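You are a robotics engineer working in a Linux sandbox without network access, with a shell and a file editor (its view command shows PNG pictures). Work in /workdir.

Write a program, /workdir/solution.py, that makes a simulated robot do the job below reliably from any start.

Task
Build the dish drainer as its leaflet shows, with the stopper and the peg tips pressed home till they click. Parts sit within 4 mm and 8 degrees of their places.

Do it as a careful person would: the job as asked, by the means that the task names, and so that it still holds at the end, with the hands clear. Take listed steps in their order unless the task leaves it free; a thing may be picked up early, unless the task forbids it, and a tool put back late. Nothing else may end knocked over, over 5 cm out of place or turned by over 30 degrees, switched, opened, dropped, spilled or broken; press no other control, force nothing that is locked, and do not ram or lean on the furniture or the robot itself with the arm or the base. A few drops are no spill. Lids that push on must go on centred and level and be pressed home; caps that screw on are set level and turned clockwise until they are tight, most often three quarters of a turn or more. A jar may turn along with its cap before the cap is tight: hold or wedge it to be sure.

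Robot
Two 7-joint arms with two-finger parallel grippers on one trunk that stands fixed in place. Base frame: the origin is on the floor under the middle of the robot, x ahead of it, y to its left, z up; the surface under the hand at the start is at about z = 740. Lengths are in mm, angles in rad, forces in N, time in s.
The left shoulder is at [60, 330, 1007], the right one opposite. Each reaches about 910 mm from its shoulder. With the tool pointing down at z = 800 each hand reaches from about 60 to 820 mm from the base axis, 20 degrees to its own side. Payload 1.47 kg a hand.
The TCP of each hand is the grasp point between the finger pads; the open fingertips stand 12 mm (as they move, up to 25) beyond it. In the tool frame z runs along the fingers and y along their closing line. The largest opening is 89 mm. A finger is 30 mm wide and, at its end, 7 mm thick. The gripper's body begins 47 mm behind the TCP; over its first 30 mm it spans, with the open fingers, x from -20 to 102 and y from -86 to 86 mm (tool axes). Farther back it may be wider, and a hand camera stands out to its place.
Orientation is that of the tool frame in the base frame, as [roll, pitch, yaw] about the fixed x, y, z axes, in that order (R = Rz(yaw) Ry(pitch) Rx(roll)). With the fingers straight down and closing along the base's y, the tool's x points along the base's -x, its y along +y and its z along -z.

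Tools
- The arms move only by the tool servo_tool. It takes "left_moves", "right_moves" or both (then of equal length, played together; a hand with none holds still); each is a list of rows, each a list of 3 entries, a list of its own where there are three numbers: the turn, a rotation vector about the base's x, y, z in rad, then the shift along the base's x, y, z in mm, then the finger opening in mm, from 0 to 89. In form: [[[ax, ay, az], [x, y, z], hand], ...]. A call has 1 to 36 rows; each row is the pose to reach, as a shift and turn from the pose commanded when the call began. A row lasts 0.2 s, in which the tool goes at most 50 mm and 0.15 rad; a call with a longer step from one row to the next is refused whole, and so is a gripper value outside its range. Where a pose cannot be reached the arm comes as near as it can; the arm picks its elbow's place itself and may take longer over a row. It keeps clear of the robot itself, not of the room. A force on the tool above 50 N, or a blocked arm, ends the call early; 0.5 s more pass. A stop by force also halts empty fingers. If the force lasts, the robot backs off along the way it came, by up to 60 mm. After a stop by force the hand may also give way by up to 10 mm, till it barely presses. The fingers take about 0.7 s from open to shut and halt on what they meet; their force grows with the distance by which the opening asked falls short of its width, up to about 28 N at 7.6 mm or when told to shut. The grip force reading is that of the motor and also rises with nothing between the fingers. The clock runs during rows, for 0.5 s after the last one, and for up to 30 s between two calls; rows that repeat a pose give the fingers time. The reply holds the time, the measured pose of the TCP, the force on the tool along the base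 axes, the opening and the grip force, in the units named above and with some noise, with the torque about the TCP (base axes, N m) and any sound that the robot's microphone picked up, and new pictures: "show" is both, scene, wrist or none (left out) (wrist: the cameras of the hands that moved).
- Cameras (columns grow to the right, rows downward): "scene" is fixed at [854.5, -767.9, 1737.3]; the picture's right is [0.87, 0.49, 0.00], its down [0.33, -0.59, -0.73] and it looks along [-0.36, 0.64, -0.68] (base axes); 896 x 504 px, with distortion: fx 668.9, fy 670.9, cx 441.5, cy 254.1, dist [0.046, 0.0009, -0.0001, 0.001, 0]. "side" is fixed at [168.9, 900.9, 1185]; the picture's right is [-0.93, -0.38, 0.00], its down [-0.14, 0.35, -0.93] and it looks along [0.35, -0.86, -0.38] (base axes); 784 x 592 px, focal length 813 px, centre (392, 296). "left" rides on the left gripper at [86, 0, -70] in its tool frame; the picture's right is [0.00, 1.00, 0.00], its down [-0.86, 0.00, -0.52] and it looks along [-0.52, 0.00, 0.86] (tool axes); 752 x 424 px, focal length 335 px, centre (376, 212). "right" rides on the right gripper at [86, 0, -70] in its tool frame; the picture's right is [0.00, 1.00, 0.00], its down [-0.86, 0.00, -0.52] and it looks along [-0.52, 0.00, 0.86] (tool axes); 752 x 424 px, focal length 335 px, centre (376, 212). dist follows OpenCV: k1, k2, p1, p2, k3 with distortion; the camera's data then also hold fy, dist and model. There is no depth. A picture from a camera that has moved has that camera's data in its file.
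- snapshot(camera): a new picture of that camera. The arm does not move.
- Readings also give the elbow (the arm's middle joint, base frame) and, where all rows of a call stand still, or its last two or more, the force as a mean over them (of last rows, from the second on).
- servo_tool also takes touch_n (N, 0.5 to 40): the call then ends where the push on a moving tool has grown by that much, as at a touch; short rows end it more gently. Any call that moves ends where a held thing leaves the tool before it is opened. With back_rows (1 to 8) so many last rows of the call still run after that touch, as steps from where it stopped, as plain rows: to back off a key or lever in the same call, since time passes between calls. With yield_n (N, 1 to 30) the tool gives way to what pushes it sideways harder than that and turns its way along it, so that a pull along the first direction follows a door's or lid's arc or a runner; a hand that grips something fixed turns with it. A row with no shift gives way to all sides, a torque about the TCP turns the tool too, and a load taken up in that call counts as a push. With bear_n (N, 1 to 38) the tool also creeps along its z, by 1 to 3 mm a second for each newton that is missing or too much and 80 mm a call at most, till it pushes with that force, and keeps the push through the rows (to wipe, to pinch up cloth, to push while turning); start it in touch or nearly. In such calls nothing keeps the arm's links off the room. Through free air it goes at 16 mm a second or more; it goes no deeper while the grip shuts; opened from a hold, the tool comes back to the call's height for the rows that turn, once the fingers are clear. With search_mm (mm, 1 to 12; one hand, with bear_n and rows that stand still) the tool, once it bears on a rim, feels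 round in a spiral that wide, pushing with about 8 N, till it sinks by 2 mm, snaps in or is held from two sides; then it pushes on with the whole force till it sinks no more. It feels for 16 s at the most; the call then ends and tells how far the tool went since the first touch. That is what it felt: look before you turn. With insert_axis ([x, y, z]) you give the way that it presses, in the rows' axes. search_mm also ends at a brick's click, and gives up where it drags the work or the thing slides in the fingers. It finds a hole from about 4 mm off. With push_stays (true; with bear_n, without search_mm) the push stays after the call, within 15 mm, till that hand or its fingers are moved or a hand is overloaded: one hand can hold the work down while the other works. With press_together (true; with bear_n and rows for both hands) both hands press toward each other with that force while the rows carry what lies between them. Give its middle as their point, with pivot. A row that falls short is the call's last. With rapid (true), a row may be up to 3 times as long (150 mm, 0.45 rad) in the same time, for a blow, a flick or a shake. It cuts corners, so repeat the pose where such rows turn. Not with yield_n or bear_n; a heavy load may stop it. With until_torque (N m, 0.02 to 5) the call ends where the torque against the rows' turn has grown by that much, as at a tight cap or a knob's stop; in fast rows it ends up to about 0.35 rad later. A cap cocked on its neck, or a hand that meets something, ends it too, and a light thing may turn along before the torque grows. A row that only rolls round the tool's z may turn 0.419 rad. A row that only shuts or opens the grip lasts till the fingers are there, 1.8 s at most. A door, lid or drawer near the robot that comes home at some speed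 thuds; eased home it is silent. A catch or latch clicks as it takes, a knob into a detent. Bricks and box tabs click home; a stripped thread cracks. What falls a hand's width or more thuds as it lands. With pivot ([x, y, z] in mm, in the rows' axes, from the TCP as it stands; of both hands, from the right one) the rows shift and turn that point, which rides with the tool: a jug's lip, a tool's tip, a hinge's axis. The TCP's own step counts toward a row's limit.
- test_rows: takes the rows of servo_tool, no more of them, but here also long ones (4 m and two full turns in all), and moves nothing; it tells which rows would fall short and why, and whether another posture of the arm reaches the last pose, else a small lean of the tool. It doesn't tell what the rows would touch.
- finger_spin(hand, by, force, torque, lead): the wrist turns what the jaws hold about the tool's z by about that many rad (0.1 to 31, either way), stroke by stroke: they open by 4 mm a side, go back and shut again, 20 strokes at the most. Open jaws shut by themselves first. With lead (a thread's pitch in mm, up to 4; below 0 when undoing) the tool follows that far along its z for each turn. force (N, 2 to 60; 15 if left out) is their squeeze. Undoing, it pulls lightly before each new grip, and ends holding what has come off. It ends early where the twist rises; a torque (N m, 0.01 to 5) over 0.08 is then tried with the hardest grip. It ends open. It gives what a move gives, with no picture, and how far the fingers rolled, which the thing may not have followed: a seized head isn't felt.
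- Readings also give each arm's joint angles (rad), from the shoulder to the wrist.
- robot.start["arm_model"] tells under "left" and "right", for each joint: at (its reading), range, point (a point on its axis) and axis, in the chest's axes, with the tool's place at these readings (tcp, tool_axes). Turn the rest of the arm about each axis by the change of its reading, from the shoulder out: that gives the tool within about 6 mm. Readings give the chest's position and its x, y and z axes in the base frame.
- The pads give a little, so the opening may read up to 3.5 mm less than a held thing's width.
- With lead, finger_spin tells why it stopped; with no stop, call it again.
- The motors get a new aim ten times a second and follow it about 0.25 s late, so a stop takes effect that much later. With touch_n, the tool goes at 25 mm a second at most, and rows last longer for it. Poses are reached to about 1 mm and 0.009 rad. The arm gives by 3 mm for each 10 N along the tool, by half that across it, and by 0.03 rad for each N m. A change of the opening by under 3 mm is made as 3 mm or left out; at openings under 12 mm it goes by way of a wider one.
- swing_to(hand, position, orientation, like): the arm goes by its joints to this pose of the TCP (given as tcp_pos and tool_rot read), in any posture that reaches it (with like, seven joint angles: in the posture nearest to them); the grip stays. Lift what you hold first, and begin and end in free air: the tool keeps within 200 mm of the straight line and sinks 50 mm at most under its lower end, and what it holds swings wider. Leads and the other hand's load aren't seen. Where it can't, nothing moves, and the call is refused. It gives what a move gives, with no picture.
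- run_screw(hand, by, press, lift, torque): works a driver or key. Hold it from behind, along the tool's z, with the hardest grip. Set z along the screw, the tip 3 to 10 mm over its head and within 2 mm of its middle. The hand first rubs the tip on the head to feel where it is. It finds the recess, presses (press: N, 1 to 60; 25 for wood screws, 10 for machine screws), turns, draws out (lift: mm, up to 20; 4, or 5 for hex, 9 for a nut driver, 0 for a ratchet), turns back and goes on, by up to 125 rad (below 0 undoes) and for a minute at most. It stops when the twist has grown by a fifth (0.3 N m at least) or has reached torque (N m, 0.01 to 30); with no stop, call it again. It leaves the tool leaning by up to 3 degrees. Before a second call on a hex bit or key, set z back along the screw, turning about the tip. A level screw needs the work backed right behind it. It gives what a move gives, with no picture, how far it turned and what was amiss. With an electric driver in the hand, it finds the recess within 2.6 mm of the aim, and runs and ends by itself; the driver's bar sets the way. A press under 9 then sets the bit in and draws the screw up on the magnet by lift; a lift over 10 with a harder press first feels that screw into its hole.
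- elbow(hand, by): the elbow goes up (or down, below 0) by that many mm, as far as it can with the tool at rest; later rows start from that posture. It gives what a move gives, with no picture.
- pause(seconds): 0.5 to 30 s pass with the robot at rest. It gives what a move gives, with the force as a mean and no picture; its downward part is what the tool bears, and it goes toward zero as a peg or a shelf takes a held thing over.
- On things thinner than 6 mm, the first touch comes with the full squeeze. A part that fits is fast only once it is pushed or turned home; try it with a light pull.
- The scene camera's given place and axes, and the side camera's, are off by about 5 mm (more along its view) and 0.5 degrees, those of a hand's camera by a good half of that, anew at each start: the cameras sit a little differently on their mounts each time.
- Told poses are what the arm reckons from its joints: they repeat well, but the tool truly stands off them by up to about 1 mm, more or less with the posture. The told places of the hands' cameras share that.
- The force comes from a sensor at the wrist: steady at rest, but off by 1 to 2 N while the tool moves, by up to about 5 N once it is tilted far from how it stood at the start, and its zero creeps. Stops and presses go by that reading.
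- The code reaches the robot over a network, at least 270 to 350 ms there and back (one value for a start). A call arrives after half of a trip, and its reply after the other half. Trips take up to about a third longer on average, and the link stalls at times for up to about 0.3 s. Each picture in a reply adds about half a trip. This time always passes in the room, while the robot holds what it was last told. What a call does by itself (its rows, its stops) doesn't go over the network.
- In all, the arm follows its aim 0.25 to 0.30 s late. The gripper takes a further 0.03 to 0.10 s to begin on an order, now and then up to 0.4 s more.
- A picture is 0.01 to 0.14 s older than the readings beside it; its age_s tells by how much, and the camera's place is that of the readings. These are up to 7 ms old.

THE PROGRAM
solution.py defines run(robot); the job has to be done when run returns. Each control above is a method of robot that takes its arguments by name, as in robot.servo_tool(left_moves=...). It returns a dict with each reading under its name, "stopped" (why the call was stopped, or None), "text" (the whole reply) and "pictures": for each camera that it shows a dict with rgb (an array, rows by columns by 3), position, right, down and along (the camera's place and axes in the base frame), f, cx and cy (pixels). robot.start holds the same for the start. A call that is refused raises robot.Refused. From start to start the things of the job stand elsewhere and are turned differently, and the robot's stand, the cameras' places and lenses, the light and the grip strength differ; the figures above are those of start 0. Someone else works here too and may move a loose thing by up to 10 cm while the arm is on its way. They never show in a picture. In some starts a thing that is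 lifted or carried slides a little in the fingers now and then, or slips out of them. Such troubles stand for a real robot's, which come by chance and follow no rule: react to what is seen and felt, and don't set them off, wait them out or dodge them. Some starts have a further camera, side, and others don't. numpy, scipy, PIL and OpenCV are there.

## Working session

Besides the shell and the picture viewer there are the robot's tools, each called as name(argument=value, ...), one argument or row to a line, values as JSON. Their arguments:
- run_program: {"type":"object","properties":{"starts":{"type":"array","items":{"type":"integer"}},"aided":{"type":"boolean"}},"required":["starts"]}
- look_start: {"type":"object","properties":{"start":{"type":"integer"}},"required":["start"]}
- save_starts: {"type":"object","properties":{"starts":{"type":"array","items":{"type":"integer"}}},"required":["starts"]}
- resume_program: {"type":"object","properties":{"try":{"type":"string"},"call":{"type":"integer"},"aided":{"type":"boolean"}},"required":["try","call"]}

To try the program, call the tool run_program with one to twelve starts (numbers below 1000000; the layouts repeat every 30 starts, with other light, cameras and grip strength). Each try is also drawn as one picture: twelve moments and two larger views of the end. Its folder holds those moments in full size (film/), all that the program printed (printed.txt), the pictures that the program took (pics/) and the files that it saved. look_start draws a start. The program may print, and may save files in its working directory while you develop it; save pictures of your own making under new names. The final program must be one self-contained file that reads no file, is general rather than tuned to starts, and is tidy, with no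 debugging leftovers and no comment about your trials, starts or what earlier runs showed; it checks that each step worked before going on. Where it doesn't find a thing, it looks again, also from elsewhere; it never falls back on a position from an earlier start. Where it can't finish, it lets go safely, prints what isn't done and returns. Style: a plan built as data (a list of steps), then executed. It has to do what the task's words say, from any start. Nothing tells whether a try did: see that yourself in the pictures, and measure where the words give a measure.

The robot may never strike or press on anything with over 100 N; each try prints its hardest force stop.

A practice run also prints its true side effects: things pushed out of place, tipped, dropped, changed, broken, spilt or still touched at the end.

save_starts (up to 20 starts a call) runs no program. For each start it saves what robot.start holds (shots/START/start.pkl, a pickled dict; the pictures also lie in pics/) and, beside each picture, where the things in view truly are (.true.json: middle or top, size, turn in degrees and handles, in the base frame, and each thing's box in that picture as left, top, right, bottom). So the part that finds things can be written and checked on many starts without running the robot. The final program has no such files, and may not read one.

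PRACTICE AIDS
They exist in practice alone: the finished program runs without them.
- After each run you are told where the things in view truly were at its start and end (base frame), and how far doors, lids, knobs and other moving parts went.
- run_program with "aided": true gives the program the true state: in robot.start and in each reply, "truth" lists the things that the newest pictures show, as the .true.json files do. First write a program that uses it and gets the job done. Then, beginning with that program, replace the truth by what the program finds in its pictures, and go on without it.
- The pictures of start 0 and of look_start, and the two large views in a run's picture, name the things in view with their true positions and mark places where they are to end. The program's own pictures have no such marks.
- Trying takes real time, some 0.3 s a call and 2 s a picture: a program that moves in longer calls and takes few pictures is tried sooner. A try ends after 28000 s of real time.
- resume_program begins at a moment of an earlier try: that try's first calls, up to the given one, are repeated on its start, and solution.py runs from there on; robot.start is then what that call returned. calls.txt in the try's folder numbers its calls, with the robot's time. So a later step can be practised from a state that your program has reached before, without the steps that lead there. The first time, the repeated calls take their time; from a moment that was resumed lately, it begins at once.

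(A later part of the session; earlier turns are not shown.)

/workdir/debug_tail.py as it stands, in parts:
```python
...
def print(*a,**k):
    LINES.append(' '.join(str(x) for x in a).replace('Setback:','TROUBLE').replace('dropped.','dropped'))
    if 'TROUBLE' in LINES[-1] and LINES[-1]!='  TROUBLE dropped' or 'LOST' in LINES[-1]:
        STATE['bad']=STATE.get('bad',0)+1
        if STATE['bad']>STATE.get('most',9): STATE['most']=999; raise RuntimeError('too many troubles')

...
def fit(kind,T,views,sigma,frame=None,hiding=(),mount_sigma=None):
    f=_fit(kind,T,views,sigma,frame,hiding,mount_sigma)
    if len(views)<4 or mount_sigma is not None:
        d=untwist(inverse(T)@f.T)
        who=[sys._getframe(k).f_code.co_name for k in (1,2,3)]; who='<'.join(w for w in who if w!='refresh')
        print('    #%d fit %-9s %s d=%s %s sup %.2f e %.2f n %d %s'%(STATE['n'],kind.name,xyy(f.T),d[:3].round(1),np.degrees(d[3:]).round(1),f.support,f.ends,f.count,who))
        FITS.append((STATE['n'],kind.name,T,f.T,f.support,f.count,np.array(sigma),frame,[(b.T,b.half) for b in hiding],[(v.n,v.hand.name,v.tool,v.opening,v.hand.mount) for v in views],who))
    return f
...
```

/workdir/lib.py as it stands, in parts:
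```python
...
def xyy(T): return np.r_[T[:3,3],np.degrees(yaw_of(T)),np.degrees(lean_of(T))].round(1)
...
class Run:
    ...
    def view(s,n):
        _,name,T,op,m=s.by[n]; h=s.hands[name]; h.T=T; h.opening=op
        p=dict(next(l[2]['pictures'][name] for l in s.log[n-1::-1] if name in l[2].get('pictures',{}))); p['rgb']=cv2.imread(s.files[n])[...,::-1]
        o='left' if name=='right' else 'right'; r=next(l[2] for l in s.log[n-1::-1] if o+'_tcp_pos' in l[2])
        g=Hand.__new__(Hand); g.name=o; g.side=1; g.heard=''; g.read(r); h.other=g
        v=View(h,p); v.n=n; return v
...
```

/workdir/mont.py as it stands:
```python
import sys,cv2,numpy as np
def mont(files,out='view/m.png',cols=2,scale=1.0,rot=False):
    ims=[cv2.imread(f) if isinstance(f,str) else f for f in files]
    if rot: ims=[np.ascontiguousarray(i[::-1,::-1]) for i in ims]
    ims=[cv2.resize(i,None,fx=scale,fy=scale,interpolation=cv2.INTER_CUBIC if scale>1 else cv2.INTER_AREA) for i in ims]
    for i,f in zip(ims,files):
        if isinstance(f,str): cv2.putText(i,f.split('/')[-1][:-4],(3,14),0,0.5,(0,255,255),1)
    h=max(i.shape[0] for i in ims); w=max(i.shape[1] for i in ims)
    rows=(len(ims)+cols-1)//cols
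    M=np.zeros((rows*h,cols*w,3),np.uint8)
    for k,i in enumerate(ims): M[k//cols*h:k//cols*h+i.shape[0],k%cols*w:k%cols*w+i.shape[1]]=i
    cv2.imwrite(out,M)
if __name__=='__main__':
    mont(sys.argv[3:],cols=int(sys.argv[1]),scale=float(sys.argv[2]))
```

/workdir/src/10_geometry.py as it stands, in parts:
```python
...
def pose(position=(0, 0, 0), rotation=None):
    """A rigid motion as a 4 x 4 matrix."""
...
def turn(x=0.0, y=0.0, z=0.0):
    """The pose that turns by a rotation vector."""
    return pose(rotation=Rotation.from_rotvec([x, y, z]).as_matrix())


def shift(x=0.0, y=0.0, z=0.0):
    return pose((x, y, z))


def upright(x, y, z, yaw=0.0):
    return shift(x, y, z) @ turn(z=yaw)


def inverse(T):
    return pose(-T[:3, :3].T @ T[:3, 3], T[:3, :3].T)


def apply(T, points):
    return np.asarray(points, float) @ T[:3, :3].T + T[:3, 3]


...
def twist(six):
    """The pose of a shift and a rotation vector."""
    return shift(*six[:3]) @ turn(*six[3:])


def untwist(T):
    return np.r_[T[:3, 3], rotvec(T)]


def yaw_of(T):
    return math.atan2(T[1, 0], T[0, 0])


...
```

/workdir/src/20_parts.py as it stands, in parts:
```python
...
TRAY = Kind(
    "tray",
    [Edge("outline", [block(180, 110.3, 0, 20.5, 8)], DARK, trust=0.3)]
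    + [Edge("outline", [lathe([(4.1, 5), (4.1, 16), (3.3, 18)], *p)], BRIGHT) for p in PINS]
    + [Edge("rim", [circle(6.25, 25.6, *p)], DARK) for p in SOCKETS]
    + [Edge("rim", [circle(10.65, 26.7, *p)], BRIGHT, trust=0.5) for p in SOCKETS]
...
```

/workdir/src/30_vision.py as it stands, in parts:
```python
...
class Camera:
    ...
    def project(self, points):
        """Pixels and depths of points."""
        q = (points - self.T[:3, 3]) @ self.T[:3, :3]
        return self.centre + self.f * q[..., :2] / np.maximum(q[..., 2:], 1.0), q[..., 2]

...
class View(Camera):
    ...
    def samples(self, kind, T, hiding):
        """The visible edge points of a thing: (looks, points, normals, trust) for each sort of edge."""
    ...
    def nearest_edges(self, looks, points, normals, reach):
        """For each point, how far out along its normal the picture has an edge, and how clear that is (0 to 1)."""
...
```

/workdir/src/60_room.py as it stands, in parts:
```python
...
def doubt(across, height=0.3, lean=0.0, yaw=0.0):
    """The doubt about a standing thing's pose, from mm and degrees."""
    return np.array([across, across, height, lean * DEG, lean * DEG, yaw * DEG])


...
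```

```bash
cd /workdir; cat > t34.py <<'E'
from lib import *
MS=np.array((3,3,3,.006,.006,.006))
def told(p): return pose(p['position'],Rotation.from_matrix(np.array([p['right'],p['down'],p['along']]).T).as_matrix())
for d in sys.argv[1:]:
  for dd in sorted(glob.glob('runs/'+d)):
    R=Run(dd); cal=[f for f in R.fits if f[10].startswith('calibrate')]
    for i,(n,name,T,fT,sup,cnt,sigma,frame,hid,views,who) in enumerate(cal):
        vs=[R.view(v[0]) for v in views]; h=vs[0].hand; m0=R.by[views[0][0]][4]; offs=[]
        for v in vs:
            p=R.log[v.n-1][2]['pictures'][h.name]; t=told(p)@inverse(m0); offs.append(untwist(inverse(v.tool)@t)*(1,1,1,1e3,1e3,1e3)); v.tool=t
        h.mount=m0; f=fit(TRAY,T,vs,sigma,mount_sigma=MS)
        print(dd[-2:],h.name,'ran',round(sup,2),'told',round(f.support,2),xyy(f.T),'sd',np.std(offs,axis=0),flush=True)
        if dd[-2:]=='43' and i==0: print(np.array(offs)); print({k:list(map(float,np.ravel(x))) for k,x in p.items()})
E
python3 t34.py '041*' '040*4?'
```

```text
39 right ran 0.78 told 0.79 [501.7  14.8 741.4 -89.9   0. ] sd [0.21 0.21 0.2  0.74 0.92 0.32]
39 left ran 0.88 told 0.92 [502.4  14.2 740.9 -89.9   0.1] sd [0.48 0.36 0.51 0.58 1.04 0.59]
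41 right ran 0.85 told 0.85 [502.2 113.6 741.2 -90.1   0. ] sd [0.25 0.23 0.14 1.22 0.46 0.69]
41 left ran 0.81 told 0.78 [500.4 114.9 740.2 -90.    0.2] sd [0.49 0.42 0.42 0.82 0.72 0.81]
42 right ran 0.79 told 0.8 [602.2  63.9 741.1 -90.1   0.1] sd [0.34 0.15 0.28 0.82 0.64 0.41]
42 left ran 0.83 told 0.84 [602.7  65.5 740.1 -90.    0. ] sd [0.37 0.56 0.42 0.98 0.61 0.61]
43 right ran 0.54 told 0.55 [455.  116.3 739.  -89.8   0.3] sd [0.32 0.27 0.35 1.47 0.67 0.72]
[[-0.12 -0.19 -0.38 -0.02  2.17  0.24]
 [ 0.65 -0.19  0.11  2.26  1.76  0.56]
 [-0.07 -0.67 -0.58  4.51 -0.11  0.57]
 [ 0.76 -0.29  0.45  2.89  1.85  1.07]
 [ 0.38 -0.39 -0.01  3.44  1.07  0.8 ]
 [ 0.64 -0.77  0.16  3.65  1.07  2.46]
 [ 0.69 -0.92  0.45  5.18  0.78  1.42]
 [ 0.56 -0.75  0.29  2.72  1.34  2.  ]]
{'position': [554.9, -339.0, 1144.0], 'right': [-0.0028, -1.0, -0.0026], 'down': [-0.9412, 0.0035, -0.338], 'along': [0.338, 0.0015, -0.9412], 'f': [334.9], 'cx': [376.0], 'cy': [212.0], 'age_s': [0.045]}
43 left ran 0.86 told 0.88 [452.1 115.3 740.4 -90.    0.1] sd [0.43 0.42 0.15 1.04 1.17 0.77]
44 right ran 0.81 told 0.81 [452.4  14.1 739.6 -90.    0.2] sd [0.13 0.32 0.17 0.6  0.64 0.6 ]
44 left ran 0.84 told 0.86 [452.3  14.6 741.  -89.9   0.1] sd [0.34 0.57 0.25 0.68 0.58 0.49]
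45 right ran 0.77 told 0.77 [552.1 -36.5 740.5 -90.    0.2] sd [0.21 0.21 0.27 0.54 1.52 0.5 ]
45 left ran 0.83 told 0.83 [552.6 -36.3 739.9 -90.    0.1] sd [0.42 0.43 0.23 1.29 0.96 0.88]
40 right ran 0.88 told 0.87 [552.8  65.3 740.5 -90.    0. ] sd [0.16 0.24 0.33 0.85 0.91 0.52]
40 left ran 0.76 told 0.76 [551.9  65.9 741.8 -89.9   0.1] sd [0.24 0.5  0.16 0.92 1.41 0.48]
41 right ran 0.86 told 0.86 [502.  113.7 741.4 -90.1   0. ] sd [0.26 0.23 0.23 0.89 0.58 0.92]
41 left ran 0.79 told 0.79 [500.3 114.7 740.7 -90.    0.1] sd [0.38 0.44 0.27 1.6  1.29 0.69]
```

```bash
cd /workdir; cat > t35.py <<'E'
from lib import *
from scipy.optimize import least_squares
def told(p): return pose(p['position'],Rotation.from_matrix(np.array([p['right'],p['down'],p['along']]).T).as_matrix())
def axes(R,name,q):
    m=R.start['arm_model'][name]; M=pose(R.start['chest position'],np.array(R.start['chest axes']).T); out=[]
    for at,p,a,x in zip(m['at'],m['point'],m['axis'],q):
        out.append((apply(M,p),M[:3,:3]@a)); M=M@shift(*p)@turn(*np.array(a)*(x-at))@shift(*-np.array(p))
    return out
def observations(R,ns,T):
    obs=[]
    for n in ns:
        v=R.view(n); h=v.hand; m0=next(x[4] for x in R.views if x[1]==h.name); keep=h.mount
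        f=fit(TRAY,T,[v],doubt(5,3,.5,1)); f=fit(TRAY,f.T,[v],doubt(3,2,.5,1)); f=fit(TRAY,f.T,[v],doubt(3,3,1,1))
        X,U,N,W=[],[],[],[]
        for looks,x,nr,tr in v.samples(TRAY,f.T,[]):
            o,c=v.nearest_edges(looks,x,nr,2.0); X.append(apply(inverse(f.T),x)); U.append(v.project(x)[0]+nr*o[:,None]); N.append(nr); W.append(np.sqrt(tr*c/(1+(o/0.8)**2)**2))
        q=next(l for l in R.log[n-2::-1] if l[0] in('servo_tool','swing_to'))[2][h.name+'_joint angles']
        obs.append((told(R.log[n-1][2]['pictures'][h.name]),axes(R,h.name,q),*map(np.concatenate,(X,U,N,W)),v.f,v.centre))
    return obs
def solve(obs,T,sig):
    def res(z):
        x=z*sig; r=[]
        for C,ax,X,U,N,W,f,c in obs:
            for (p,a),dq in zip(ax[::-1],x[12:19][::-1]): C=shift(*p)@turn(*a*dq)@shift(*-p)@C
            cam=Camera(C@twist(x[6:12]),f*(1+x[19]),c); uv=cam.project(apply(T@twist(x[:6]),X))[0]; d=(uv-c)/f; uv=uv+x[21]*f*d*(d*d).sum(1)[:,None]
            r.append((((uv-U)*N).sum(1)+x[20])*W)
        return np.r_[np.concatenate(r),z]
    s=least_squares(res,np.zeros(22),method='lm'); w=np.concatenate([o[5] for o in obs]); x=s.x*sig
    return math.sqrt((s.fun[:-22]**2).sum()/(w**2).sum()),x,T@twist(x[:6])
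if __name__=='__main__':
  for d in sys.argv[1:]:
    R=Run(d); cal=[f for f in R.fits if f[10].startswith('calibrate')]
    for n,name,T,fT,sup,cnt,sigma,frame,hid,views,who in cal:
        obs=observations(R,[v[0] for v in views],fT); print(d,views[0][1],round(sup,2))
        for label,j,f in(('mount',1e-7,1e-7),('joints',.002,1e-7),('lens',1e-7,.01),('both',.002,.01)):
            e,x,Tn=solve(obs,upright(*fT[:2,3],740,yaw_of(fT)),np.r_[doubt(5,1,.1,1),3,3,3,.006,.006,.006,[j]*7,f,.3,f])
            print('  ',label,round(e,2),xyy(Tn),(x[6:12]*(1,1,1,1e3,1e3,1e3)).round(1),(x[12:19]*1e3).round(1),x[[19,21]]*100)
E
python3 t35.py '041*43' '041*41' '040*40' '041*44'
```

```text
041*43 right 0.54
   mount 1.55 [455.  116.1 738.  -89.6   0.4] [  2.9  -7.4   3.1 -10.3  -9.9  -6.9] [ 0.  0. -0. -0.  0.  0. -0.] [-0.  0.]
   joints 0.33 [453.1 114.9 740.8 -90.1   0.1] [ 0.6 -2.2 -0.8 -1.3 -0.9 -1.6] [-0.   8.7 -1.5 -5.6  3.7  6.6 -0.1] [-0.  0.]
   lens 1.54 [455.1 116.1 738.1 -89.6   0.4] [  2.4  -7.4   6.1 -10.2  -8.2  -6.8] [-0.  0. -0. -0.  0.  0. -0.] [-1.15  0.08]
   both 0.33 [453.  114.8 740.8 -90.1   0.1] [ 0.7 -2.2 -0.8 -1.4 -1.3 -1.5] [-0.   8.7 -1.5 -5.5  3.7  6.6 -0. ] [-0.07  0.11]
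041*43 left 0.86
   mount 0.28 [452.1 115.3 740.4 -90.    0. ] [-2.8 -0.2  3.2  2.3 -2.8 -5.1] [ 0. -0.  0.  0. -0.  0.  0.] [-0. -0.]
   joints 0.26 [451.7 115.4 740.2 -90.1   0. ] [-2.9 -0.   3.   2.8 -2.6 -4.7] [ 0.   0.5  0.5  0.3 -0.3  0.1  0.4] [-0. -0.]
   lens 0.27 [452.1 115.4 740.4 -90.    0.1] [-2.6 -0.1  3.5  2.5 -3.4 -5. ] [ 0. -0.  0.  0. -0.  0. -0.] [-0.08 -0.08]
   both 0.26 [451.7 115.3 740.3 -90.1   0. ] [-2.8  0.1  3.5  3.1 -3.  -4.7] [ 0.   0.6  0.7  0.1 -0.3  0.3  0.4] [-0.15 -0.06]
041*41 right 0.85
   mount 0.33 [502.2 113.6 741.2 -90.1   0. ] [ 1.3 -0.1  4.8 -2.  -0.3  0.4] [ 0.  0. -0. -0. -0. -0. -0.] [0. 0.]
   joints 0.25 [503.4 113.2 740.5 -90.1   0. ] [ 1.  -0.5  5.5 -2.8  0.8  0.7] [ 0.2  0.1 -1.5 -0.3 -1.  -0.8  0.1] [ 0. -0.]
   lens 0.32 [502.2 113.6 741.1 -90.1   0.1] [ 1.7  0.   3.4 -1.8 -1.8  0.5] [ 0.  0. -0. -0. -0. -0. -0.] [0.49 0.12]
   both 0.25 [503.4 113.3 740.5 -90.1   0. ] [ 1.  -0.5  4.7 -2.9  0.7  0.6] [ 0.2  0.2 -1.5 -0.5 -1.  -0.8  0.1] [ 0.36 -0.1 ]
041*41 left 0.81
   mount 0.79 [500.3 115.3 741.1 -90.    0.2] [-1.7  3.3  1.6 10.   0.3 -9.4] [ 0. -0. -0. -0.  0. -0.  0.] [-0. -0.]
   joints 0.23 [503.7 115.4 739.9 -89.9   0.1] [-1.8 -1.2  5.5 -0.2  0.4 -5.6] [ 0.2 -6.9 -2.1  2.1  1.6 -5.2  0.7] [0. 0.]
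   lens 0.77 [500.3 115.4 741.3 -90.    0.1] [-1.1  3.1  4.4  9.6 -1.7 -9.5] [ 0. -0. -0.  0.  0. -0.  0.] [-1.03 -0.01]
   both 0.23 [503.7 115.4 739.8 -89.9   0.1] [-1.8 -1.2  5.3 -0.3  0.7 -5.7] [ 0.2 -6.9 -2.2  2.2  1.6 -5.2  0.7] [0.06 0.05]
040*40 right 0.88
   mount 0.31 [552.8  65.4 740.5 -90.    0.1] [-2.5 -2.8 -0.7  1.  -1.7  0.7] [-0.  0. -0. -0. -0.  0.  0.] [0. 0.]
   joints 0.27 [553.1  64.9 740.4 -90.    0.1] [-2.5 -2.3 -0.8  2.5 -1.3  1.5] [ 0.1  0.5 -0.5 -0.2 -1.2  0.2  0.1] [-0. -0.]
   lens 0.31 [552.8  65.4 740.5 -90.    0. ] [-2.3 -2.8 -1.3  1.  -2.1  0.7] [ 0.  0. -0. -0. -0.  0.  0.] [0.23 0.  ]
   both 0.27 [553.1  64.9 740.4 -90.    0.1] [-2.7 -2.3 -0.6  2.5 -0.8  1.5] [ 0.1  0.5 -0.5 -0.3 -1.2  0.2  0.1] [-0.03 -0.07]
040*40 left 0.76
   mount 0.8 [551.8  66.5 741.7 -90.    0.1] [1.1 3.5 2.2 5.4 6.4 0.5] [ 0.  0. -0. -0.  0. -0. -0.] [-0. -0.]
   joints 0.23 [551.3  64.8 740.8 -90.    0.1] [1.9 2.6 2.4 1.4 3.2 2.2] [-0.1  3.4  0.6 -2.3  4.7 -0.2 -0.1] [ 0. -0.]
   lens 0.79 [551.8  66.5 741.8 -90.    0.2] [1.5 3.5 3.8 5.4 5.1 0.5] [-0.  0. -0. -0.  0. -0. -0.] [-0.56 -0.04]
   both 0.23 [551.3  64.8 740.7 -90.    0.1] [1.8 2.5 1.9 1.3 3.6 2.3] [-0.1  3.4  0.6 -2.3  4.7 -0.3 -0.1] [ 0.23 -0.01]
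041*44 right 0.81
   mount 0.35 [452.4  14.  739.6 -90.    0.2] [-5.2  0.9 -2.  -0.8  7.9 -4.6] [ 0. -0.  0. -0. -0.  0. -0.] [ 0. -0.]
   joints 0.32 [452.2  14.8 740.1 -90.    0.1] [-4.8  1.6 -2.3  0.7  6.3 -3.7] [-0.1  1.   1.2 -1.6 -0.2  0.5 -0.9] [ 0. -0.]
   lens 0.35 [452.4  14.  739.6 -90.    0.2] [-5.2  1.  -2.7 -0.7  7.6 -4.6] [-0. -0.  0. -0. -0.  0.  0.] [ 0.29 -0.06]
   both 0.32 [452.3  14.8 740.2 -90.    0.1] [-4.9  1.6 -2.   0.9  6.6 -3.7] [-0.1  0.8  1.1 -1.7 -0.3  0.5 -0.9] [-0.03 -0.14]
041*44 left 0.84
   mount 0.43 [452.3  14.5 741.  -89.8   0.1] [ 2.2 -1.6 -6.   0.8 -2.  -2.5] [-0. -0.  0.  0. -0. -0. -0.] [-0. -0.]
   joints 0.38 [452.   13.5 739.9 -90.    0.1] [ 1.6 -1.9 -5.4  0.9  0.  -0.6] [-0.2  1.3  2.  -0.5 -0.2 -0.9  0. ] [-0. -0.]
   lens 0.43 [452.3  14.5 741.1 -89.8   0.1] [ 2.4 -1.6 -5.   0.9 -2.7 -2.5] [-0.  0.  0.  0. -0. -0. -0.] [-0.35 -0.03]
   both 0.36 [452.1  13.3 740.1 -90.1   0.1] [ 2.  -1.6 -3.6  1.8 -1.3 -0.5] [-0.2  1.5  2.3 -1.  -0.3 -0.9 -0.1] [-0.58 -0.19]
```

```bash
cd /workdir; cat > t36.py <<'E'
from lib import *
def told(p): return pose(p['position'],Rotation.from_matrix(np.array([p['right'],p['down'],p['along']]).T).as_matrix())
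ref=None
for dd in sorted(glob.glob('runs/041*')):
    R=Run(dd)
    for name in('left','right'):
        m0=next(x[4] for x in R.views if x[1]==name); ref=m0 if ref is None else ref
        offs=np.array([untwist(inverse(ref)@inverse(x[2])@told(R.log[x[0]-1][2]['pictures'][name])) for x in R.views if x[1]==name])*(1,1,1,1e3,1e3,1e3)
        print(dd[-2:],name,'m0',(untwist(inverse(ref)@m0)*(1,1,1,1e3,1e3,1e3)).round(1),'mean',offs.mean(0).round(1),'sd',offs.std(0).round(1))
print(ref); print(R.log[next(i for i,l in enumerate(R.log) if l[0]=='snapshot')][2]['text']); print(R.start['arm_model']['left'])
E
python3 t36.py
```

```text
39 left m0 [0. 0. 0. 0. 0. 0.] mean [ 1.   0.5 -0.  -1.1  2.   0.7] sd [0.3 0.4 0.3 0.9 0.6 0.7]
39 right m0 [ 0.5  0.4 -0.7 -0.9  0.3 -0.4] mean [ 0.4  0.7 -0.7 -1.6  1.7  0.8] sd [0.2 0.3 0.2 0.9 0.8 0.6]
41 left m0 [ 1.   0.8  0.4 -2.2 -0.2  2.8] mean [ 0.3 -0.  -0.1 -1.3  0.1  3.4] sd [0.6 0.4 0.4 0.8 0.9 0.6]
41 right m0 [ 0.4  0.9 -0.9 -0.5  0.3  3.7] mean [ 0.7  0.8 -0.7 -1.2  0.2  3.4] sd [0.2 0.4 0.2 0.7 1.  0.9]
42 left m0 [ 0.6  1.   0.4 -1.   1.9  1.4] mean [ 0.2  0.1 -0.1 -1.   0.8  1.5] sd [0.6 0.4 0.4 0.7 0.7 0.8]
42 right m0 [ 0.7  0.8 -0.6 -0.8 -0.5  1.8] mean [ 0.8  0.6 -0.8 -1.   1.1  1.4] sd [0.2 0.3 0.2 0.9 0.9 0.6]
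43 left m0 [ 1.   0.4  0.  -1.   2.4  2.7] mean [ 0.1  0.6 -0.  -1.   0.1  1.5] sd [0.3 0.4 0.3 1.5 1.  1. ]
43 right m0 [ 0.7  0.7 -0.4 -2.2  3.4  2.3] mean [ 0.6  0.5 -0.7 -0.2  0.2  1.6] sd [0.3 0.3 0.2 1.1 1.1 0.9]
44 left m0 [-0.4  0.8  0.1 -1.1  2.1  0.9] mean [ 0.8  0.1 -0.2 -1.5  1.3  1.8] sd [0.5 0.4 0.3 0.8 0.7 0.7]
44 right m0 [ 0.4  0.6 -0.7  0.6  0.5  2.9] mean [ 0.6  0.8 -0.5 -1.7  0.5  1.5] sd [0.3 0.3 0.2 0.8 0.8 0.7]
45 left m0 [-0.3  0.2  0.1 -2.7  1.5 -0.2] mean [ 0.9  0.2 -0.2 -0.   2.2 -0.1] sd [0.4 0.4 0.3 0.9 1.2 1. ]
45 right m0 [ 0.4  0.4 -0.8 -2.6  0.1 -0.3] mean [ 0.5  0.8 -0.7 -1.3  2.7  0.1] sd [0.3 0.3 0.2 1.5 1.  0.9]
[[  0.    -0.86  -0.52  86.56]
 [  1.     0.    -0.    -0.52]
 [  0.    -0.52   0.86 -69.57]
 [  0.     0.     0.     1.  ]]
taken
{'at': [0.47787, -0.09355, 0.03927, 2.01586, 0.00332, 1.21859, -2.6248], 'range': [[-3.05433, 3.05433], [-2.02458, 2.05949], [-3.05433, 3.05433], [-0.05236, 3.15905], [-3.05433, 3.05433], [-1.65806, 3.10669], [-3.05433, 3.05433]], 'point': [[60.0, 330.0, 0.0], [60.0, 330.0, 0.0], [35.7, 342.6, 291.7], [81.1, 316.7, 296.6], [383.9, 144.7, 251.4], [383.9, 144.7, 251.4], [450.1, 107.3, 154.5]], 'axis': [[0.0, 0.0, -1.0], [0.4599, 0.8879, 0.0], [0.0829, -0.0429, -0.9956], [0.4943, 0.8693, 0.0037], [-0.8167, 0.4629, 0.3444], [0.4933, 0.8699, 0.0005], [-0.0008, -0.0002, 1.0]], 'slides': [False, False, False, False, False, False, False], 'tcp': [450.3, 107.3, 4.7], 'tool_axes': [[-1.0, -0.0009, -0.0008], [-0.0009, 1.0, 0.0002], [0.0008, 0.0002, -1.0]]}
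```

```bash
cd /workdir && wc -l src/*.py && cat src/00_head.py src/10_geometry.py src/20_parts.py
```

```text
    24 src/00_head.py
   149 src/10_geometry.py
   369 src/20_parts.py
   357 src/30_vision.py
   195 src/40_hand.py
    28 src/50_plan.py
   168 src/60_room.py
   227 src/65_choice.py
   597 src/70_job.py
  2114 total
"""Builds the dish drainer in the order of its leaflet.

The hand cameras find the parts by matching edge models, and are themselves calibrated
on the tray. PLAN lists the steps. For each, a grasp is chosen that is in reach and clear
of everything, the part is picked up, measured in the fingers together with its place,
pushed home by feel, and looked at once more. Lengths are in mm, angles in rad, forces in N.
"""
import copy
import math
from contextlib import suppress
from dataclasses import dataclass, field, replace
from functools import cached_property
from itertools import islice, product

import cv2
import numpy as np
from scipy import fft, ndimage
from scipy.spatial import KDTree
from scipy.spatial.transform import Rotation

TABLE_Z = 740.0
DEG = math.pi / 180


# ---------------------------------------------------------------- geometry

AHEAD, SIDEWAYS, UP = np.eye(3)


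def pose(position=(0, 0, 0), rotation=None):
    """A rigid motion as a 4 x 4 matrix."""
    T = np.eye(4)
    T[:3, 3] = position
    if rotation is not None:
        T[:3, :3] = rotation
    return T


def turn(x=0.0, y=0.0, z=0.0):
    """The pose that turns by a rotation vector."""
    return pose(rotation=Rotation.from_rotvec([x, y, z]).as_matrix())


def shift(x=0.0, y=0.0, z=0.0):
    return pose((x, y, z))


def upright(x, y, z, yaw=0.0):
    return shift(x, y, z) @ turn(z=yaw)


def inverse(T):
    return pose(-T[:3, :3].T @ T[:3, 3], T[:3, :3].T)


def apply(T, points):
    return np.asarray(points, float) @ T[:3, :3].T + T[:3, 3]


def rotvec(T):
    return Rotation.from_matrix(T[:3, :3]).as_rotvec()


def twist(six):
    """The pose of a shift and a rotation vector."""
    return shift(*six[:3]) @ turn(*six[3:])


def untwist(T):
    return np.r_[T[:3, 3], rotvec(T)]


def yaw_of(T):
    return math.atan2(T[1, 0], T[0, 0])


def lean_of(T):
    return math.acos(min(1.0, max(-1.0, T[2, 2])))


def norm(v):
    return float(np.linalg.norm(v))


def unit(v):
    return v / np.maximum(np.linalg.norm(v, axis=-1, keepdims=True), 1e-9)


def wrap(angle, period=2 * math.pi):
    return (angle + period / 2) % period - period / 2


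def triads(triangles):
    """For each triangle, the axes of a frame that is fixed to it."""
    along = unit(triangles[:, 1] - triangles[:, 0])
    normal = unit(np.cross(along, triangles[:, 2] - triangles[:, 0]))
    return np.stack([along, np.cross(normal, along), normal], axis=-1)


def sides(triangles):
    return np.linalg.norm(triangles - np.roll(triangles, 1, axis=1), axis=-1)


def circle(radius, z, x=0.0, y=0.0, n=24):
    a = np.arange(n) * 2 * math.pi / n
    return np.c_[x + radius * np.cos(a), y + radius * np.sin(a), np.full(n, float(z))]


def oblong(half_x, half_y, z, corner=0.0, x=0.0, y=0.0):
    """A level rectangle with round corners, anticlockwise from above."""
    points = []
    for k, (sx, sy) in enumerate([(1, 1), (-1, 1), (-1, -1), (1, -1)]):
        for a in (np.linspace(0, 1, 5) if corner else [0.5]):
            a = (k + a) * math.pi / 2
            points.append([x + sx * (half_x - corner) + corner * math.cos(a),
                           y + sy * (half_y - corner) + corner * math.sin(a), z])
    return np.array(points, float)


def lathe(profile, x=0.0, y=0.0):
    return np.vstack([circle(r, z, x, y) for r, z in profile])


class Box:
    """A solid box, for clearances and for what hides what."""

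    def __init__(self, T, half):
        self.T, self.half = T, np.asarray(half, float)

    @staticmethod
    def between(low, high):
        low, high = np.asarray(low, float), np.asarray(high, float)
        return Box(pose((low + high) / 2), np.abs(high - low) / 2)

    @staticmethod
    def along(a, b, half):
        """A square bar from one point to another."""
        way = unit(b - a)
        axis = unit(np.cross(UP, way) + (1e-6, 0, 0))
        return Box(shift(*(a + b) / 2) @ turn(*axis * math.acos(way[2])), (half, half, norm(b - a) / 2))

    def moved(self, T):
        return Box(T @ self.T, self.half)

    def local(self, points):
        return (points - self.T[:3, 3]) @ self.T[:3, :3]

    def distance(self, points):
        """Signed distance of each point from the surface."""
        d = np.abs(self.local(points)) - self.half
        return np.linalg.norm(np.maximum(d, 0), axis=-1) + np.minimum(d.max(axis=-1), 0)

    def hides(self, eye, points, margin=0.0):
        """Which of the points have this box between them and the eye."""
        start = self.local(eye)
        ray = self.local(points) - start
        ray[np.abs(ray) < 1e-9] = 1e-9
        a, b = (-self.half - margin - start) / ray, (self.half + margin - start) / ray
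        enter, leave = np.minimum(a, b).max(axis=-1), np.maximum(a, b).min(axis=-1)
        return (enter < leave) & (leave > 0) & (enter < 1 - (2 + 2 * margin) / np.linalg.norm(ray, axis=-1))

    def skin(self, step):
        """Points spread over the surface."""
        axes = [np.linspace(-h, h, max(2, math.ceil(2 * h / step) + 1)) for h in self.half]
        grid = np.stack(np.meshgrid(*axes), -1).reshape(-1, 3)
        return apply(self.T, grid[(np.abs(grid) > self.half - 1e-6).any(axis=1)])


def lowest(boxes, T):
    """The height of the lowest corner of boxes that ride on a pose."""
    return min(box.T[2, 3] - np.abs(box.T[2, :3]) @ box.half for box in (box.moved(T) for box in boxes))


# ---------------------------------------------------------------- the hand's shape

PAD_HALF = 15.0
FINGERS_DOWN = turn(x=math.pi)


def fingertip(opening):
    """How far the fingertips stand beyond the TCP; they swing on 55 mm links."""
    return math.sqrt(55 ** 2 - (opening / 2 - 9) ** 2) - 30


def tilt_of(tool):
    """By how many degrees the fingers are tilted from straight down; the camera side rises with the tilt."""
    return math.degrees(math.atan2(tool[2, 0], -tool[2, 2]))


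def finger_boxes(opening):
    tip, side = fingertip(opening), opening / 2
    boxes = []
    for s in (-1, 1):
        boxes += [Box.between((-PAD_HALF, s * side, tip - 38), (PAD_HALF, s * (side + 7), tip)),
                  Box.between((-PAD_HALF, s * (side + 6), tip - 42), (PAD_HALF, s * (side + 13), tip - 7)),
                  Box.between((-PAD_HALF, s * (side + 2), -50), (PAD_HALF, s * (side + 19), tip - 36))]
    return boxes


def body_boxes(opening):
    tip, side = fingertip(opening), opening / 2
    boxes = [Box.between((-24, -54, -100), (31, 54, -47)), Box.between((-40, -52, -165), (40, 52, -100)),
             Box.between((-58, -20, -124), (-30, 20, -84)), Box.between((35, -8, -126), (88, 8, -88)),
             Box.between((74, -15, -101), (111, 15, -63)), Box.between((-55, -55, -300), (55, 55, -165))]
    for s in (-1, 1):
        boxes += [Box.between((-9, s * side, -88), (9, s * (side + 32), tip - 46)),
                  Box.between((-9, s * side, -88), (9, s * (0.8 * side + 54), 1.8 * tip - 80))]
    return boxes


# ---------------------------------------------------------------- the things

@dataclass
class Edge:
    """An edge that a camera can see.

    style is "outline" (of convex pieces), "rim" (an anticlockwise loop on a face that looks
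    towards facing), "line" (an open rim) or "wire". looks lists colours, each with +1 where
    the inside has more of it than the outside and -1 where it has less.
    """
    style: str
    pieces: list
    looks: tuple
    trust: float = 1.0
    radius: float = 0.0
    sunk: bool = False
    facing: tuple = (0, 0, 1)


@dataclass
class Grasp:
    """The tool's pose on a part. A usual grasp comes and goes along the part's axis, any other along the fingers."""
    tool: np.ndarray
    width: float
    opening: float
    cost: float
    usual: bool = True

    def backed(self, by):
        return shift(z=by) @ self.tool if self.usual else self.tool @ shift(z=-by)


@dataclass
class Span:
    """Where a part can be pinched however it lies: along axis, or across it for a rod. The fingertips go depth past point.

    The edges of a plate can also be pinched somewhat askew. A depth below 0 is a shallow pinch, for want of room.
    """
    point: tuple
    axis: tuple
    width: float
    depth: float
    rod: bool = False
    edges: bool = False

    def frames(self, T):
        """Yields the ways to pinch a part at this pose: a frame with y along the closing line, the width and the depth."""
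        for side in (1, -1):
            axis = side * T[:3, :3] @ self.axis
            closing = np.cross(UP, axis) if self.rod else axis
            if norm(closing[:2]) < (0.3 if self.rod else 0.5):
                continue
            closing = unit(closing)
            faces = [np.cross(closing, axis)] if self.rod else [face for face in T[:3, :3].T if abs(face @ closing) < 0.5]
            top = max(faces + [-face for face in faces], key=lambda face: face[2])
            frame, roll = pose(apply(T, self.point), np.c_[np.cross(closing, top), closing, top]), math.asin(closing[2])
            for askew in (0, roll / 2, roll) if self.edges and abs(roll) > 4 * DEG else [0]:
                if abs(askew) < 28 * DEG:
                    yield frame @ turn(x=-askew), self.width * math.cos(askew), self.depth + self.width / 2 * abs(math.sin(askew))


@dataclass(eq=False)
class Kind:
    """A kind of thing; its frame stands in the middle of its foot.

    folds is its symmetry about z, 0 if round; a reversible thing is the same upside down.
    proof is the share of its edges that must be seen.
    """
    name: str
    edges: list
    solids: list
    folds: int
    grasps: list = field(default_factory=list)
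    proof: float = 0.45
    reversible: bool = False
    spans: list = field(default_factory=list)

    def __post_init__(self):
        self.skin = np.vstack([box.T[:3, 3] for box in self.solids] + [box.skin(8) for box in self.solids])
        self.height = self.skin[:, 2].max()
        self.middle = shift(z=self.height / 2)
        self.flip = self.middle @ turn(y=math.pi) @ inverse(self.middle)
        self.size = np.ptp(self.skin, axis=0).max()
        self.small = self.size < 30

    def turns(self):
        n = self.folds or 24
        return [turn(z=2 * math.pi * k / n) for k in range(n)]

    def bottom(self, T):
        return min(apply(T, piece)[:, 2].min() - edge.radius for edge in self.edges for piece in edge.pieces)

    def lift(self, grasp):
        """How far the hand draws back to clear the thing, or rises to draw it out of its rack."""
        ends = apply(grasp.tool, [(x, 0, fingertip(grasp.width)) for x in (-PAD_HALF, PAD_HALF)])
        return max(self.height - ends[:, 2].min() + 10, 34) if grasp.usual else 40

    def odd_grasps(self, T, tilts=(0, 15, -15, 30, -30, 45, -40, 60), depths=(0, 5), spares=(13, 7)):
        """Grasps from above of a thing at any pose, clear of the table and of the thing itself."""
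        grasps = []
        ways = [(span, *way) for span in self.spans for way in span.frames(T)]
        for (span, frame, width, depth), deeper, spare in product(ways, depths, spares):
            cost = (1 + norm(span.point - self.middle[:3, 3]) / 40 + 3 * abs(frame[2, 1]) + (13 - spare) / 2
                    + (depth - span.depth - deeper) / 3 + max(0, -span.depth))
            for grasp in pinches(-depth - deeper, width, spare, tilts if span.depth > 0 else [0], cost=cost):
                tool = frame @ grasp.tool
                sunk = TABLE_Z + 0.3 - lowest(finger_boxes(width) + finger_boxes(grasp.opening), tool)
                tool = shift(z=max(sunk, 0)) @ tool
                own = apply(inverse(tool) @ T, self.skin)
                shut = width * (1.42 if span.rod else 1) + 3
                if (sunk < 1.5 and -50 < tilt_of(tool) < 75 and lowest(body_boxes(grasp.opening), tool) > TABLE_Z + 4
                        and all(box.distance(own).min() > 0 for box in finger_boxes(shut) + body_boxes(shut))):
                    grasps.append(Grasp(inverse(T) @ tool, grasp.width, grasp.opening, grasp.cost + slant(tilt_of(tool)) / 3, usual=False))
        return grasps

    def laid_flat(self, T):
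        """The nearest pose in which the thing stands or lies square on a level floor."""
        up = T[2, :3]
        axes = np.eye(3) if self.folds else np.array([UP, unit(up * (1, 1, 0))])
        axis = axes[np.abs(axes @ up).argmax()]
        swing = Rotation.align_vectors([up], [axis * np.sign(axis @ up)])[0]
        return T @ self.middle @ pose(rotation=swing.as_matrix()) @ inverse(self.middle)

    def rests(self):
        """Poses on the floor in many attitudes, the lowest first."""
        rests = []
        for lean in np.linspace(0, math.pi / 2, 5) if self.reversible else np.linspace(0, math.pi, 9):
            ways = max(1, 2 * round(4 * math.sin(lean))) if self.folds else 1
            for k in range(ways):
                T = turn(y=lean) @ turn(z=k * math.pi / ways)
                rests.append(shift(z=-self.bottom(T)) @ T)
        return sorted(rests, key=lambda T: (T @ self.middle)[2, 3])


BRIGHT, DARK = (("light", 1),), (("light", -1),)
TEAL, RED, WOOD = (("teal", 1),), (("red", 1),), (("wood", 1),)
PALE = (("light", 1), ("wood", -1), ("light", -0.5))


def block(half_x, half_y, low, high, corner=0.0):
    return np.vstack([oblong(half_x, half_y, z, corner) for z in (low, high)])


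def post(half_x, half_y, low, high, x=0.0, y=0.0):
    return Box.between((x - half_x, y - half_y, low), (x + half_x, y + half_y, high))


def walls(half_x, half_y, thick, high):
    return ([post(thick / 2, half_y, 0, high, x=s * (half_x - thick / 2)) for s in (-1, 1)]
            + [post(half_x, thick / 2, 0, high, y=s * (half_y - thick / 2)) for s in (-1, 1)])


def slant(tilt):
    """The cost of a tilt of the tool."""
    return tilt / 20 if tilt > 0 else -tilt / 10


def pinches(floor, width, spare, tilts, x=0.0, heading=0.0, cost=0.0):
    """Grasps about the upright line at x, with the fingers' lowest corner at height floor."""
    grasps = []
    for tilt in tilts:
        side = math.copysign(1, tilt)
        corner = (x - side * (PAD_HALF - 13 * min(abs(tilt) / 45, 1)), 0, floor)
        tool = (turn(z=heading) @ shift(*corner) @ turn(y=-tilt * DEG) @ FINGERS_DOWN
                @ shift(side * PAD_HALF, 0, -fingertip(width)))
        grasps.append(Grasp(tool, width, width + spare, cost + slant(tilt)))
    return grasps


def hoop_wire(on_arch, on_leg=1):
    """Points along the middle of a hoop's wire."""
    a, leg = np.linspace(0, math.pi, on_arch), np.linspace((50, 0, 3), (50, 0, 55.3), on_leg, endpoint=False)
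    return np.vstack([leg, np.c_[50 * np.cos(a), 0 * a, 55.3 + 42.3 * np.sin(a)], leg[::-1] * (-1, 1, 1)])


def wire_boxes(points, radius):
    return [Box(shift(*(a + b) / 2) @ turn(y=-math.atan2(b[2] - a[2], b[0] - a[0])),
                (norm(b - a) / 2 + 1, radius, radius + 0.5)) for a, b in zip(points, points[1:])]


def printed(points):
    """Points of the leaflet, given across it and up its slope."""
    return np.array([(u, v * math.cos(60 * DEG), v * math.sin(60 * DEG)) for u, v in points])


FLOOR = 4.8
RAIL_X, RAIL_Y, PIN_X = -67.5, 50.0, 96.0
HOLES = [(k - 2.5) * 29.0 for k in range(6)]
SOCKETS = [(74.5, y) for y in (72.0, 0.0, -72.0)]
DRAIN, SEAT = (140.6, -62.0), (140.5, 42.0)
PINS = [(RAIL_X + x, y) for x in (-PIN_X, PIN_X) for y in (-RAIL_Y, RAIL_Y)]
TILTS = (0, 10, 20, 30, 40, 50, -12, -25)

TRAY = Kind(
    "tray",
    [Edge("outline", [block(180, 110.3, 0, 20.5, 8)], DARK, trust=0.3)]
    + [Edge("outline", [lathe([(4.1, 5), (4.1, 16), (3.3, 18)], *p)], BRIGHT) for p in PINS]
    + [Edge("rim", [circle(6.25, 25.6, *p)], DARK) for p in SOCKETS]
    + [Edge("rim", [circle(10.65, 26.7, *p)], BRIGHT, trust=0.5) for p in SOCKETS]
    + [Edge("rim", [circle(8.95, 10.2, *DRAIN)], DARK), Edge("rim", [circle(13.1, 10.2, *DRAIN)], BRIGHT, trust=0.5),
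       Edge("rim", [oblong(32, 57.8, 13.5, 0, *SEAT)], BRIGHT, trust=0.3)],
    walls(180, 110, 5, 21) + [post(180, 110, 0, FLOOR), post(13, 13, 0, 10, *DRAIN)] + [wall.moved(shift(*SEAT)) for wall in walls(32, 58, 3.4, 13)]
    + [post(4, 4, 0, 19, *p) for p in PINS] + [post(10.5, 10.5, 0, 27, *p) for p in SOCKETS],
    folds=1)

STOPPER = Kind(
    "stopper",
    [Edge("outline", [lathe([(8, 0), (8.7, 5.5)]), lathe([(13, 5.5), (13, 8.6)]), lathe([(7, 8.6), (7, 22), (5.6, 23.4)])], RED)],
    [post(13, 13, 0, 8.6), post(7, 7, 0, 23.4)],
    folds=0, grasps=pinches(10.5, 14, 14, TILTS),
    spans=[Span((0, 0, z), UP, 14, 4, rod=True) for z in (15, 20)] + [Span((0, 0, 7), UP, 26, 7, rod=True)])

RAIL = Kind(
    "rail",
    [Edge("outline", [block(105, 10, 0, 20)], WOOD, trust=0.4)]
    + [Edge("rim", [circle(4.3 if abs(x) == PIN_X else 3.5, 10 + 10 * s, x)[::s]], DARK, facing=(0, 0, s))
       for x in (-PIN_X, *HOLES, PIN_X) for s in (1, -1)],
    [post(105, 10, 0, 20)],
    folds=2, reversible=True, grasps=sum((pinches(4, 20, 14, (0, 15, 30, -15), x=x, cost=abs(x) / 15) for x in (0, -30, 30)), []),
    spans=[Span((x, 0, 10), axis, 20, 6) for x in (-75, -50, 0, 50, 75) for axis in (SIDEWAYS, UP)]
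    + [Span((x, 0, 10), axis, 20, -7) for x in (-30, 0, 30) for axis in (SIDEWAYS, UP)])

HOOP = Kind(
    "hoop",
    [Edge("wire", [hoop_wire(25)], PALE, radius=3.05)]
    + [Edge("line", [s * circle(1.9, 0, 50)[np.arange(-4, 5)]], PALE, facing=(s, 0, 0)) for s in (-1, 1)],
    wire_boxes(hoop_wire(7), 3),
    folds=2, grasps=pinches(69, 6, 8, (0, 15, 30), x=36), proof=0.4,
    spans=[Span((x, 0, z), axis, 6, 2.2, rod=axis is UP) for x in (-50, 50) for z in (16, 38) for axis in (UP, AHEAD)]
    + [Span((0, 0, 97), AHEAD, 6, 2.2, rod=True)])

HOLDER = Kind(
    "holder",
    [Edge("outline", [np.vstack([block(54, 28, 0, 99.8, 4), oblong(53.4, 27.4, 100.4, 3.4)])], PALE, trust=0.5),
     Edge("rim", [oblong(51.5, 25.3, 100, 2.7)], DARK)]
    + [Edge("rim", [circle(1.75, 2 + 2 * s, x + dx, y, n=12)[::s]], DARK, sunk=s > 0, facing=(0, 0, s))
       for x in (-35.3, 0, 35.3) for dx in (-5, 5) for y in (-11.3, 0, 11.3) for s in (1, -1)],
    walls(54, 28, 2.7, 100),
    folds=2, grasps=pinches(70, 56, 18, TILTS)
    + pinches(78, 2.7, 14, (0, 20, 30, 40, 50), heading=math.pi / 2, cost=3.0), proof=0.4,
    spans=[Span((x, 0, z), SIDEWAYS, 56, 8) for x in (-38, 38) for z in (18, 50, 82)]
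    + [Span((x, y, 92), AHEAD, 2.7, 5) for x in (-52.65, 52.65) for y in (-8, 8)])
for wall_pinch in HOLDER.grasps[len(TILTS):]:
    wall_pinch.tool = shift(x=52.65) @ wall_pinch.tool

DIVIDER = Kind(
    "divider",
    [Edge("outline", [block(24, 1.5, 0, 112)], TEAL)],
    [post(24, 1.5, 0, 112)],
    folds=2, reversible=True, grasps=pinches(90, 3, 13, (0, 15, -12)) + pinches(99, 48, 12, (0, 10, 20, 30, 40), heading=math.pi / 2, cost=2.0),
    spans=[Span((0, 0, z), AHEAD, 48, 1.1, edges=True) for z in (16, 36, 56, 76, 96)]
    + [Span((x, 0, z), SIDEWAYS, 3, 4) for x in (-14, 14) for z in (16, 96)])

PEG = Kind(
    "peg",
    [Edge("outline", [lathe([(5, 0), (6, 1), (6, 102)]), lathe([(4.5, 102), (4.5, 114), (3.6, 115)])],
          (("wood", 1), ("light", 1), ("light", -0.5)))],
    [post(6, 6, 0, 115)],
    folds=0, grasps=pinches(70, 12, 14, TILTS), proof=0.4, spans=[Span((0, 0, z), UP, 12, 5, rod=True) for z in (0, 14, 35, 60, 85, 105)])

TIP = Kind(
    "tip",
    [Edge("outline", [lathe([(9, 0), (9, 15.3), (7.8, 18.5), (5.3, 20.2), (1, 21)])], TEAL),
     Edge("rim", [circle(4.6, 0)[::-1]], DARK, facing=-UP)],
    [post(9, 9, 0, 21)],
    folds=0, grasps=pinches(3, 18, 14, TILTS) + pinches(9.5, 18, 14, TILTS, cost=6.0),
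    spans=[Span((0, 0, z), UP, 18, 7, rod=True) for z in (8, 13)])

RACK_HOLES = [36 * (k - 2.5) for k in range(6)]
HOOP_RACK = Kind(
    "hoop rack",
    [Edge("outline", [block(105, 10, 0, 20) + (0, y, 0) for y in (-50, 50)] + [block(105, 45, 0, 4)], WOOD, trust=0.4)]
    + [Edge("rim", [oblong(105, 10, 20, y=y)], WOOD + BRIGHT, trust=0.4) for y in (-50, 50)]
    + [Edge("rim", [circle(3.5, 20, x, y, n=12)], DARK) for x in RACK_HOLES for y in (-50, 50)],
    [post(105, 10, 0, 20, y=-50), post(105, 10, 0, 20, y=50), post(105, 60, 0, 5)],
    folds=2)

BLOCK_HOLES, BLOCK_SLOTS = (-90, -45, 0), (44, 89)
PEG_BLOCK = Kind(
    "peg block",
    [Edge("outline", [block(113, 35, 0, 25)], WOOD), Edge("rim", [oblong(113, 35, 25)], WOOD + BRIGHT, trust=0.5)]
    + [Edge("rim", [circle(6.3, 25, x)], DARK, trust=0.5) for x in BLOCK_HOLES],
    [post(113, 35, 0, 25)],
    folds=2)

LEAFLET_FACE = (0, -math.sin(60 * DEG), math.cos(60 * DEG))
LEAFLET = Kind(
    "leaflet",
    [Edge("rim", [printed(p)], DARK, facing=LEAFLET_FACE)
     for p in ([(45, 17.5), (157, 17.5), (157, 86), (45, 86)], [(-197.5, 222), (-129.5, 196), (-106.5, 225), (-171.5, 248)])]
    + [Edge("line", [printed([(-165.5, 52), (-68.5, 18), (-35.5, 55)])], DARK, facing=LEAFLET_FACE)]
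    + [Edge("line", [printed([(u, 131), (u + 70, 107), (u + 90, 135)])], DARK, facing=LEAFLET_FACE)
       for u in (-196.5, -95.5, 5.5, 106)],
    [Box(turn(x=60 * DEG) @ shift(0, 150, -4), (212, 158, 6)), post(150, 75, 0, 110, y=140), post(212, 100, 0, 4, y=100)],
    folds=1, proof=0.4)

RACKED = {
    HOOP_RACK: [(HOOP, upright(x, 0, 4, math.pi / 2)) for x in RACK_HOLES],
    PEG_BLOCK: [(PEG, upright(x, 0, 4)) for x in BLOCK_HOLES] + [(DIVIDER, upright(x, 0, 4, math.pi / 2)) for x in BLOCK_SLOTS],
}


class Thing:
    """A thing in the room. It moves along with its host: a rack, the tray, another part or a hand."""

    def __init__(self, kind, T, host=None):
        self.kind, self.host, self.pushes = kind, host, 0
        self.T = T

    @property
    def T(self):
        return self.host.T @ self.local if self.host else self.local

    @T.setter
    def T(self, T):
        self.local = twist(untwist(inverse(self.host.T) @ T if self.host else T))

    def attach(self, host):
        T, self.host = self.T, host
        self.T = T

    def stands(self):
        return lean_of(self.T) < (15 if self.kind.small else 5) * DEG

    def middle(self):
        return (self.T @ self.kind.middle)[:3, 3]

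    def boxes(self):
        T = self.T
        return [b.moved(T) for b in self.kind.solids]
```

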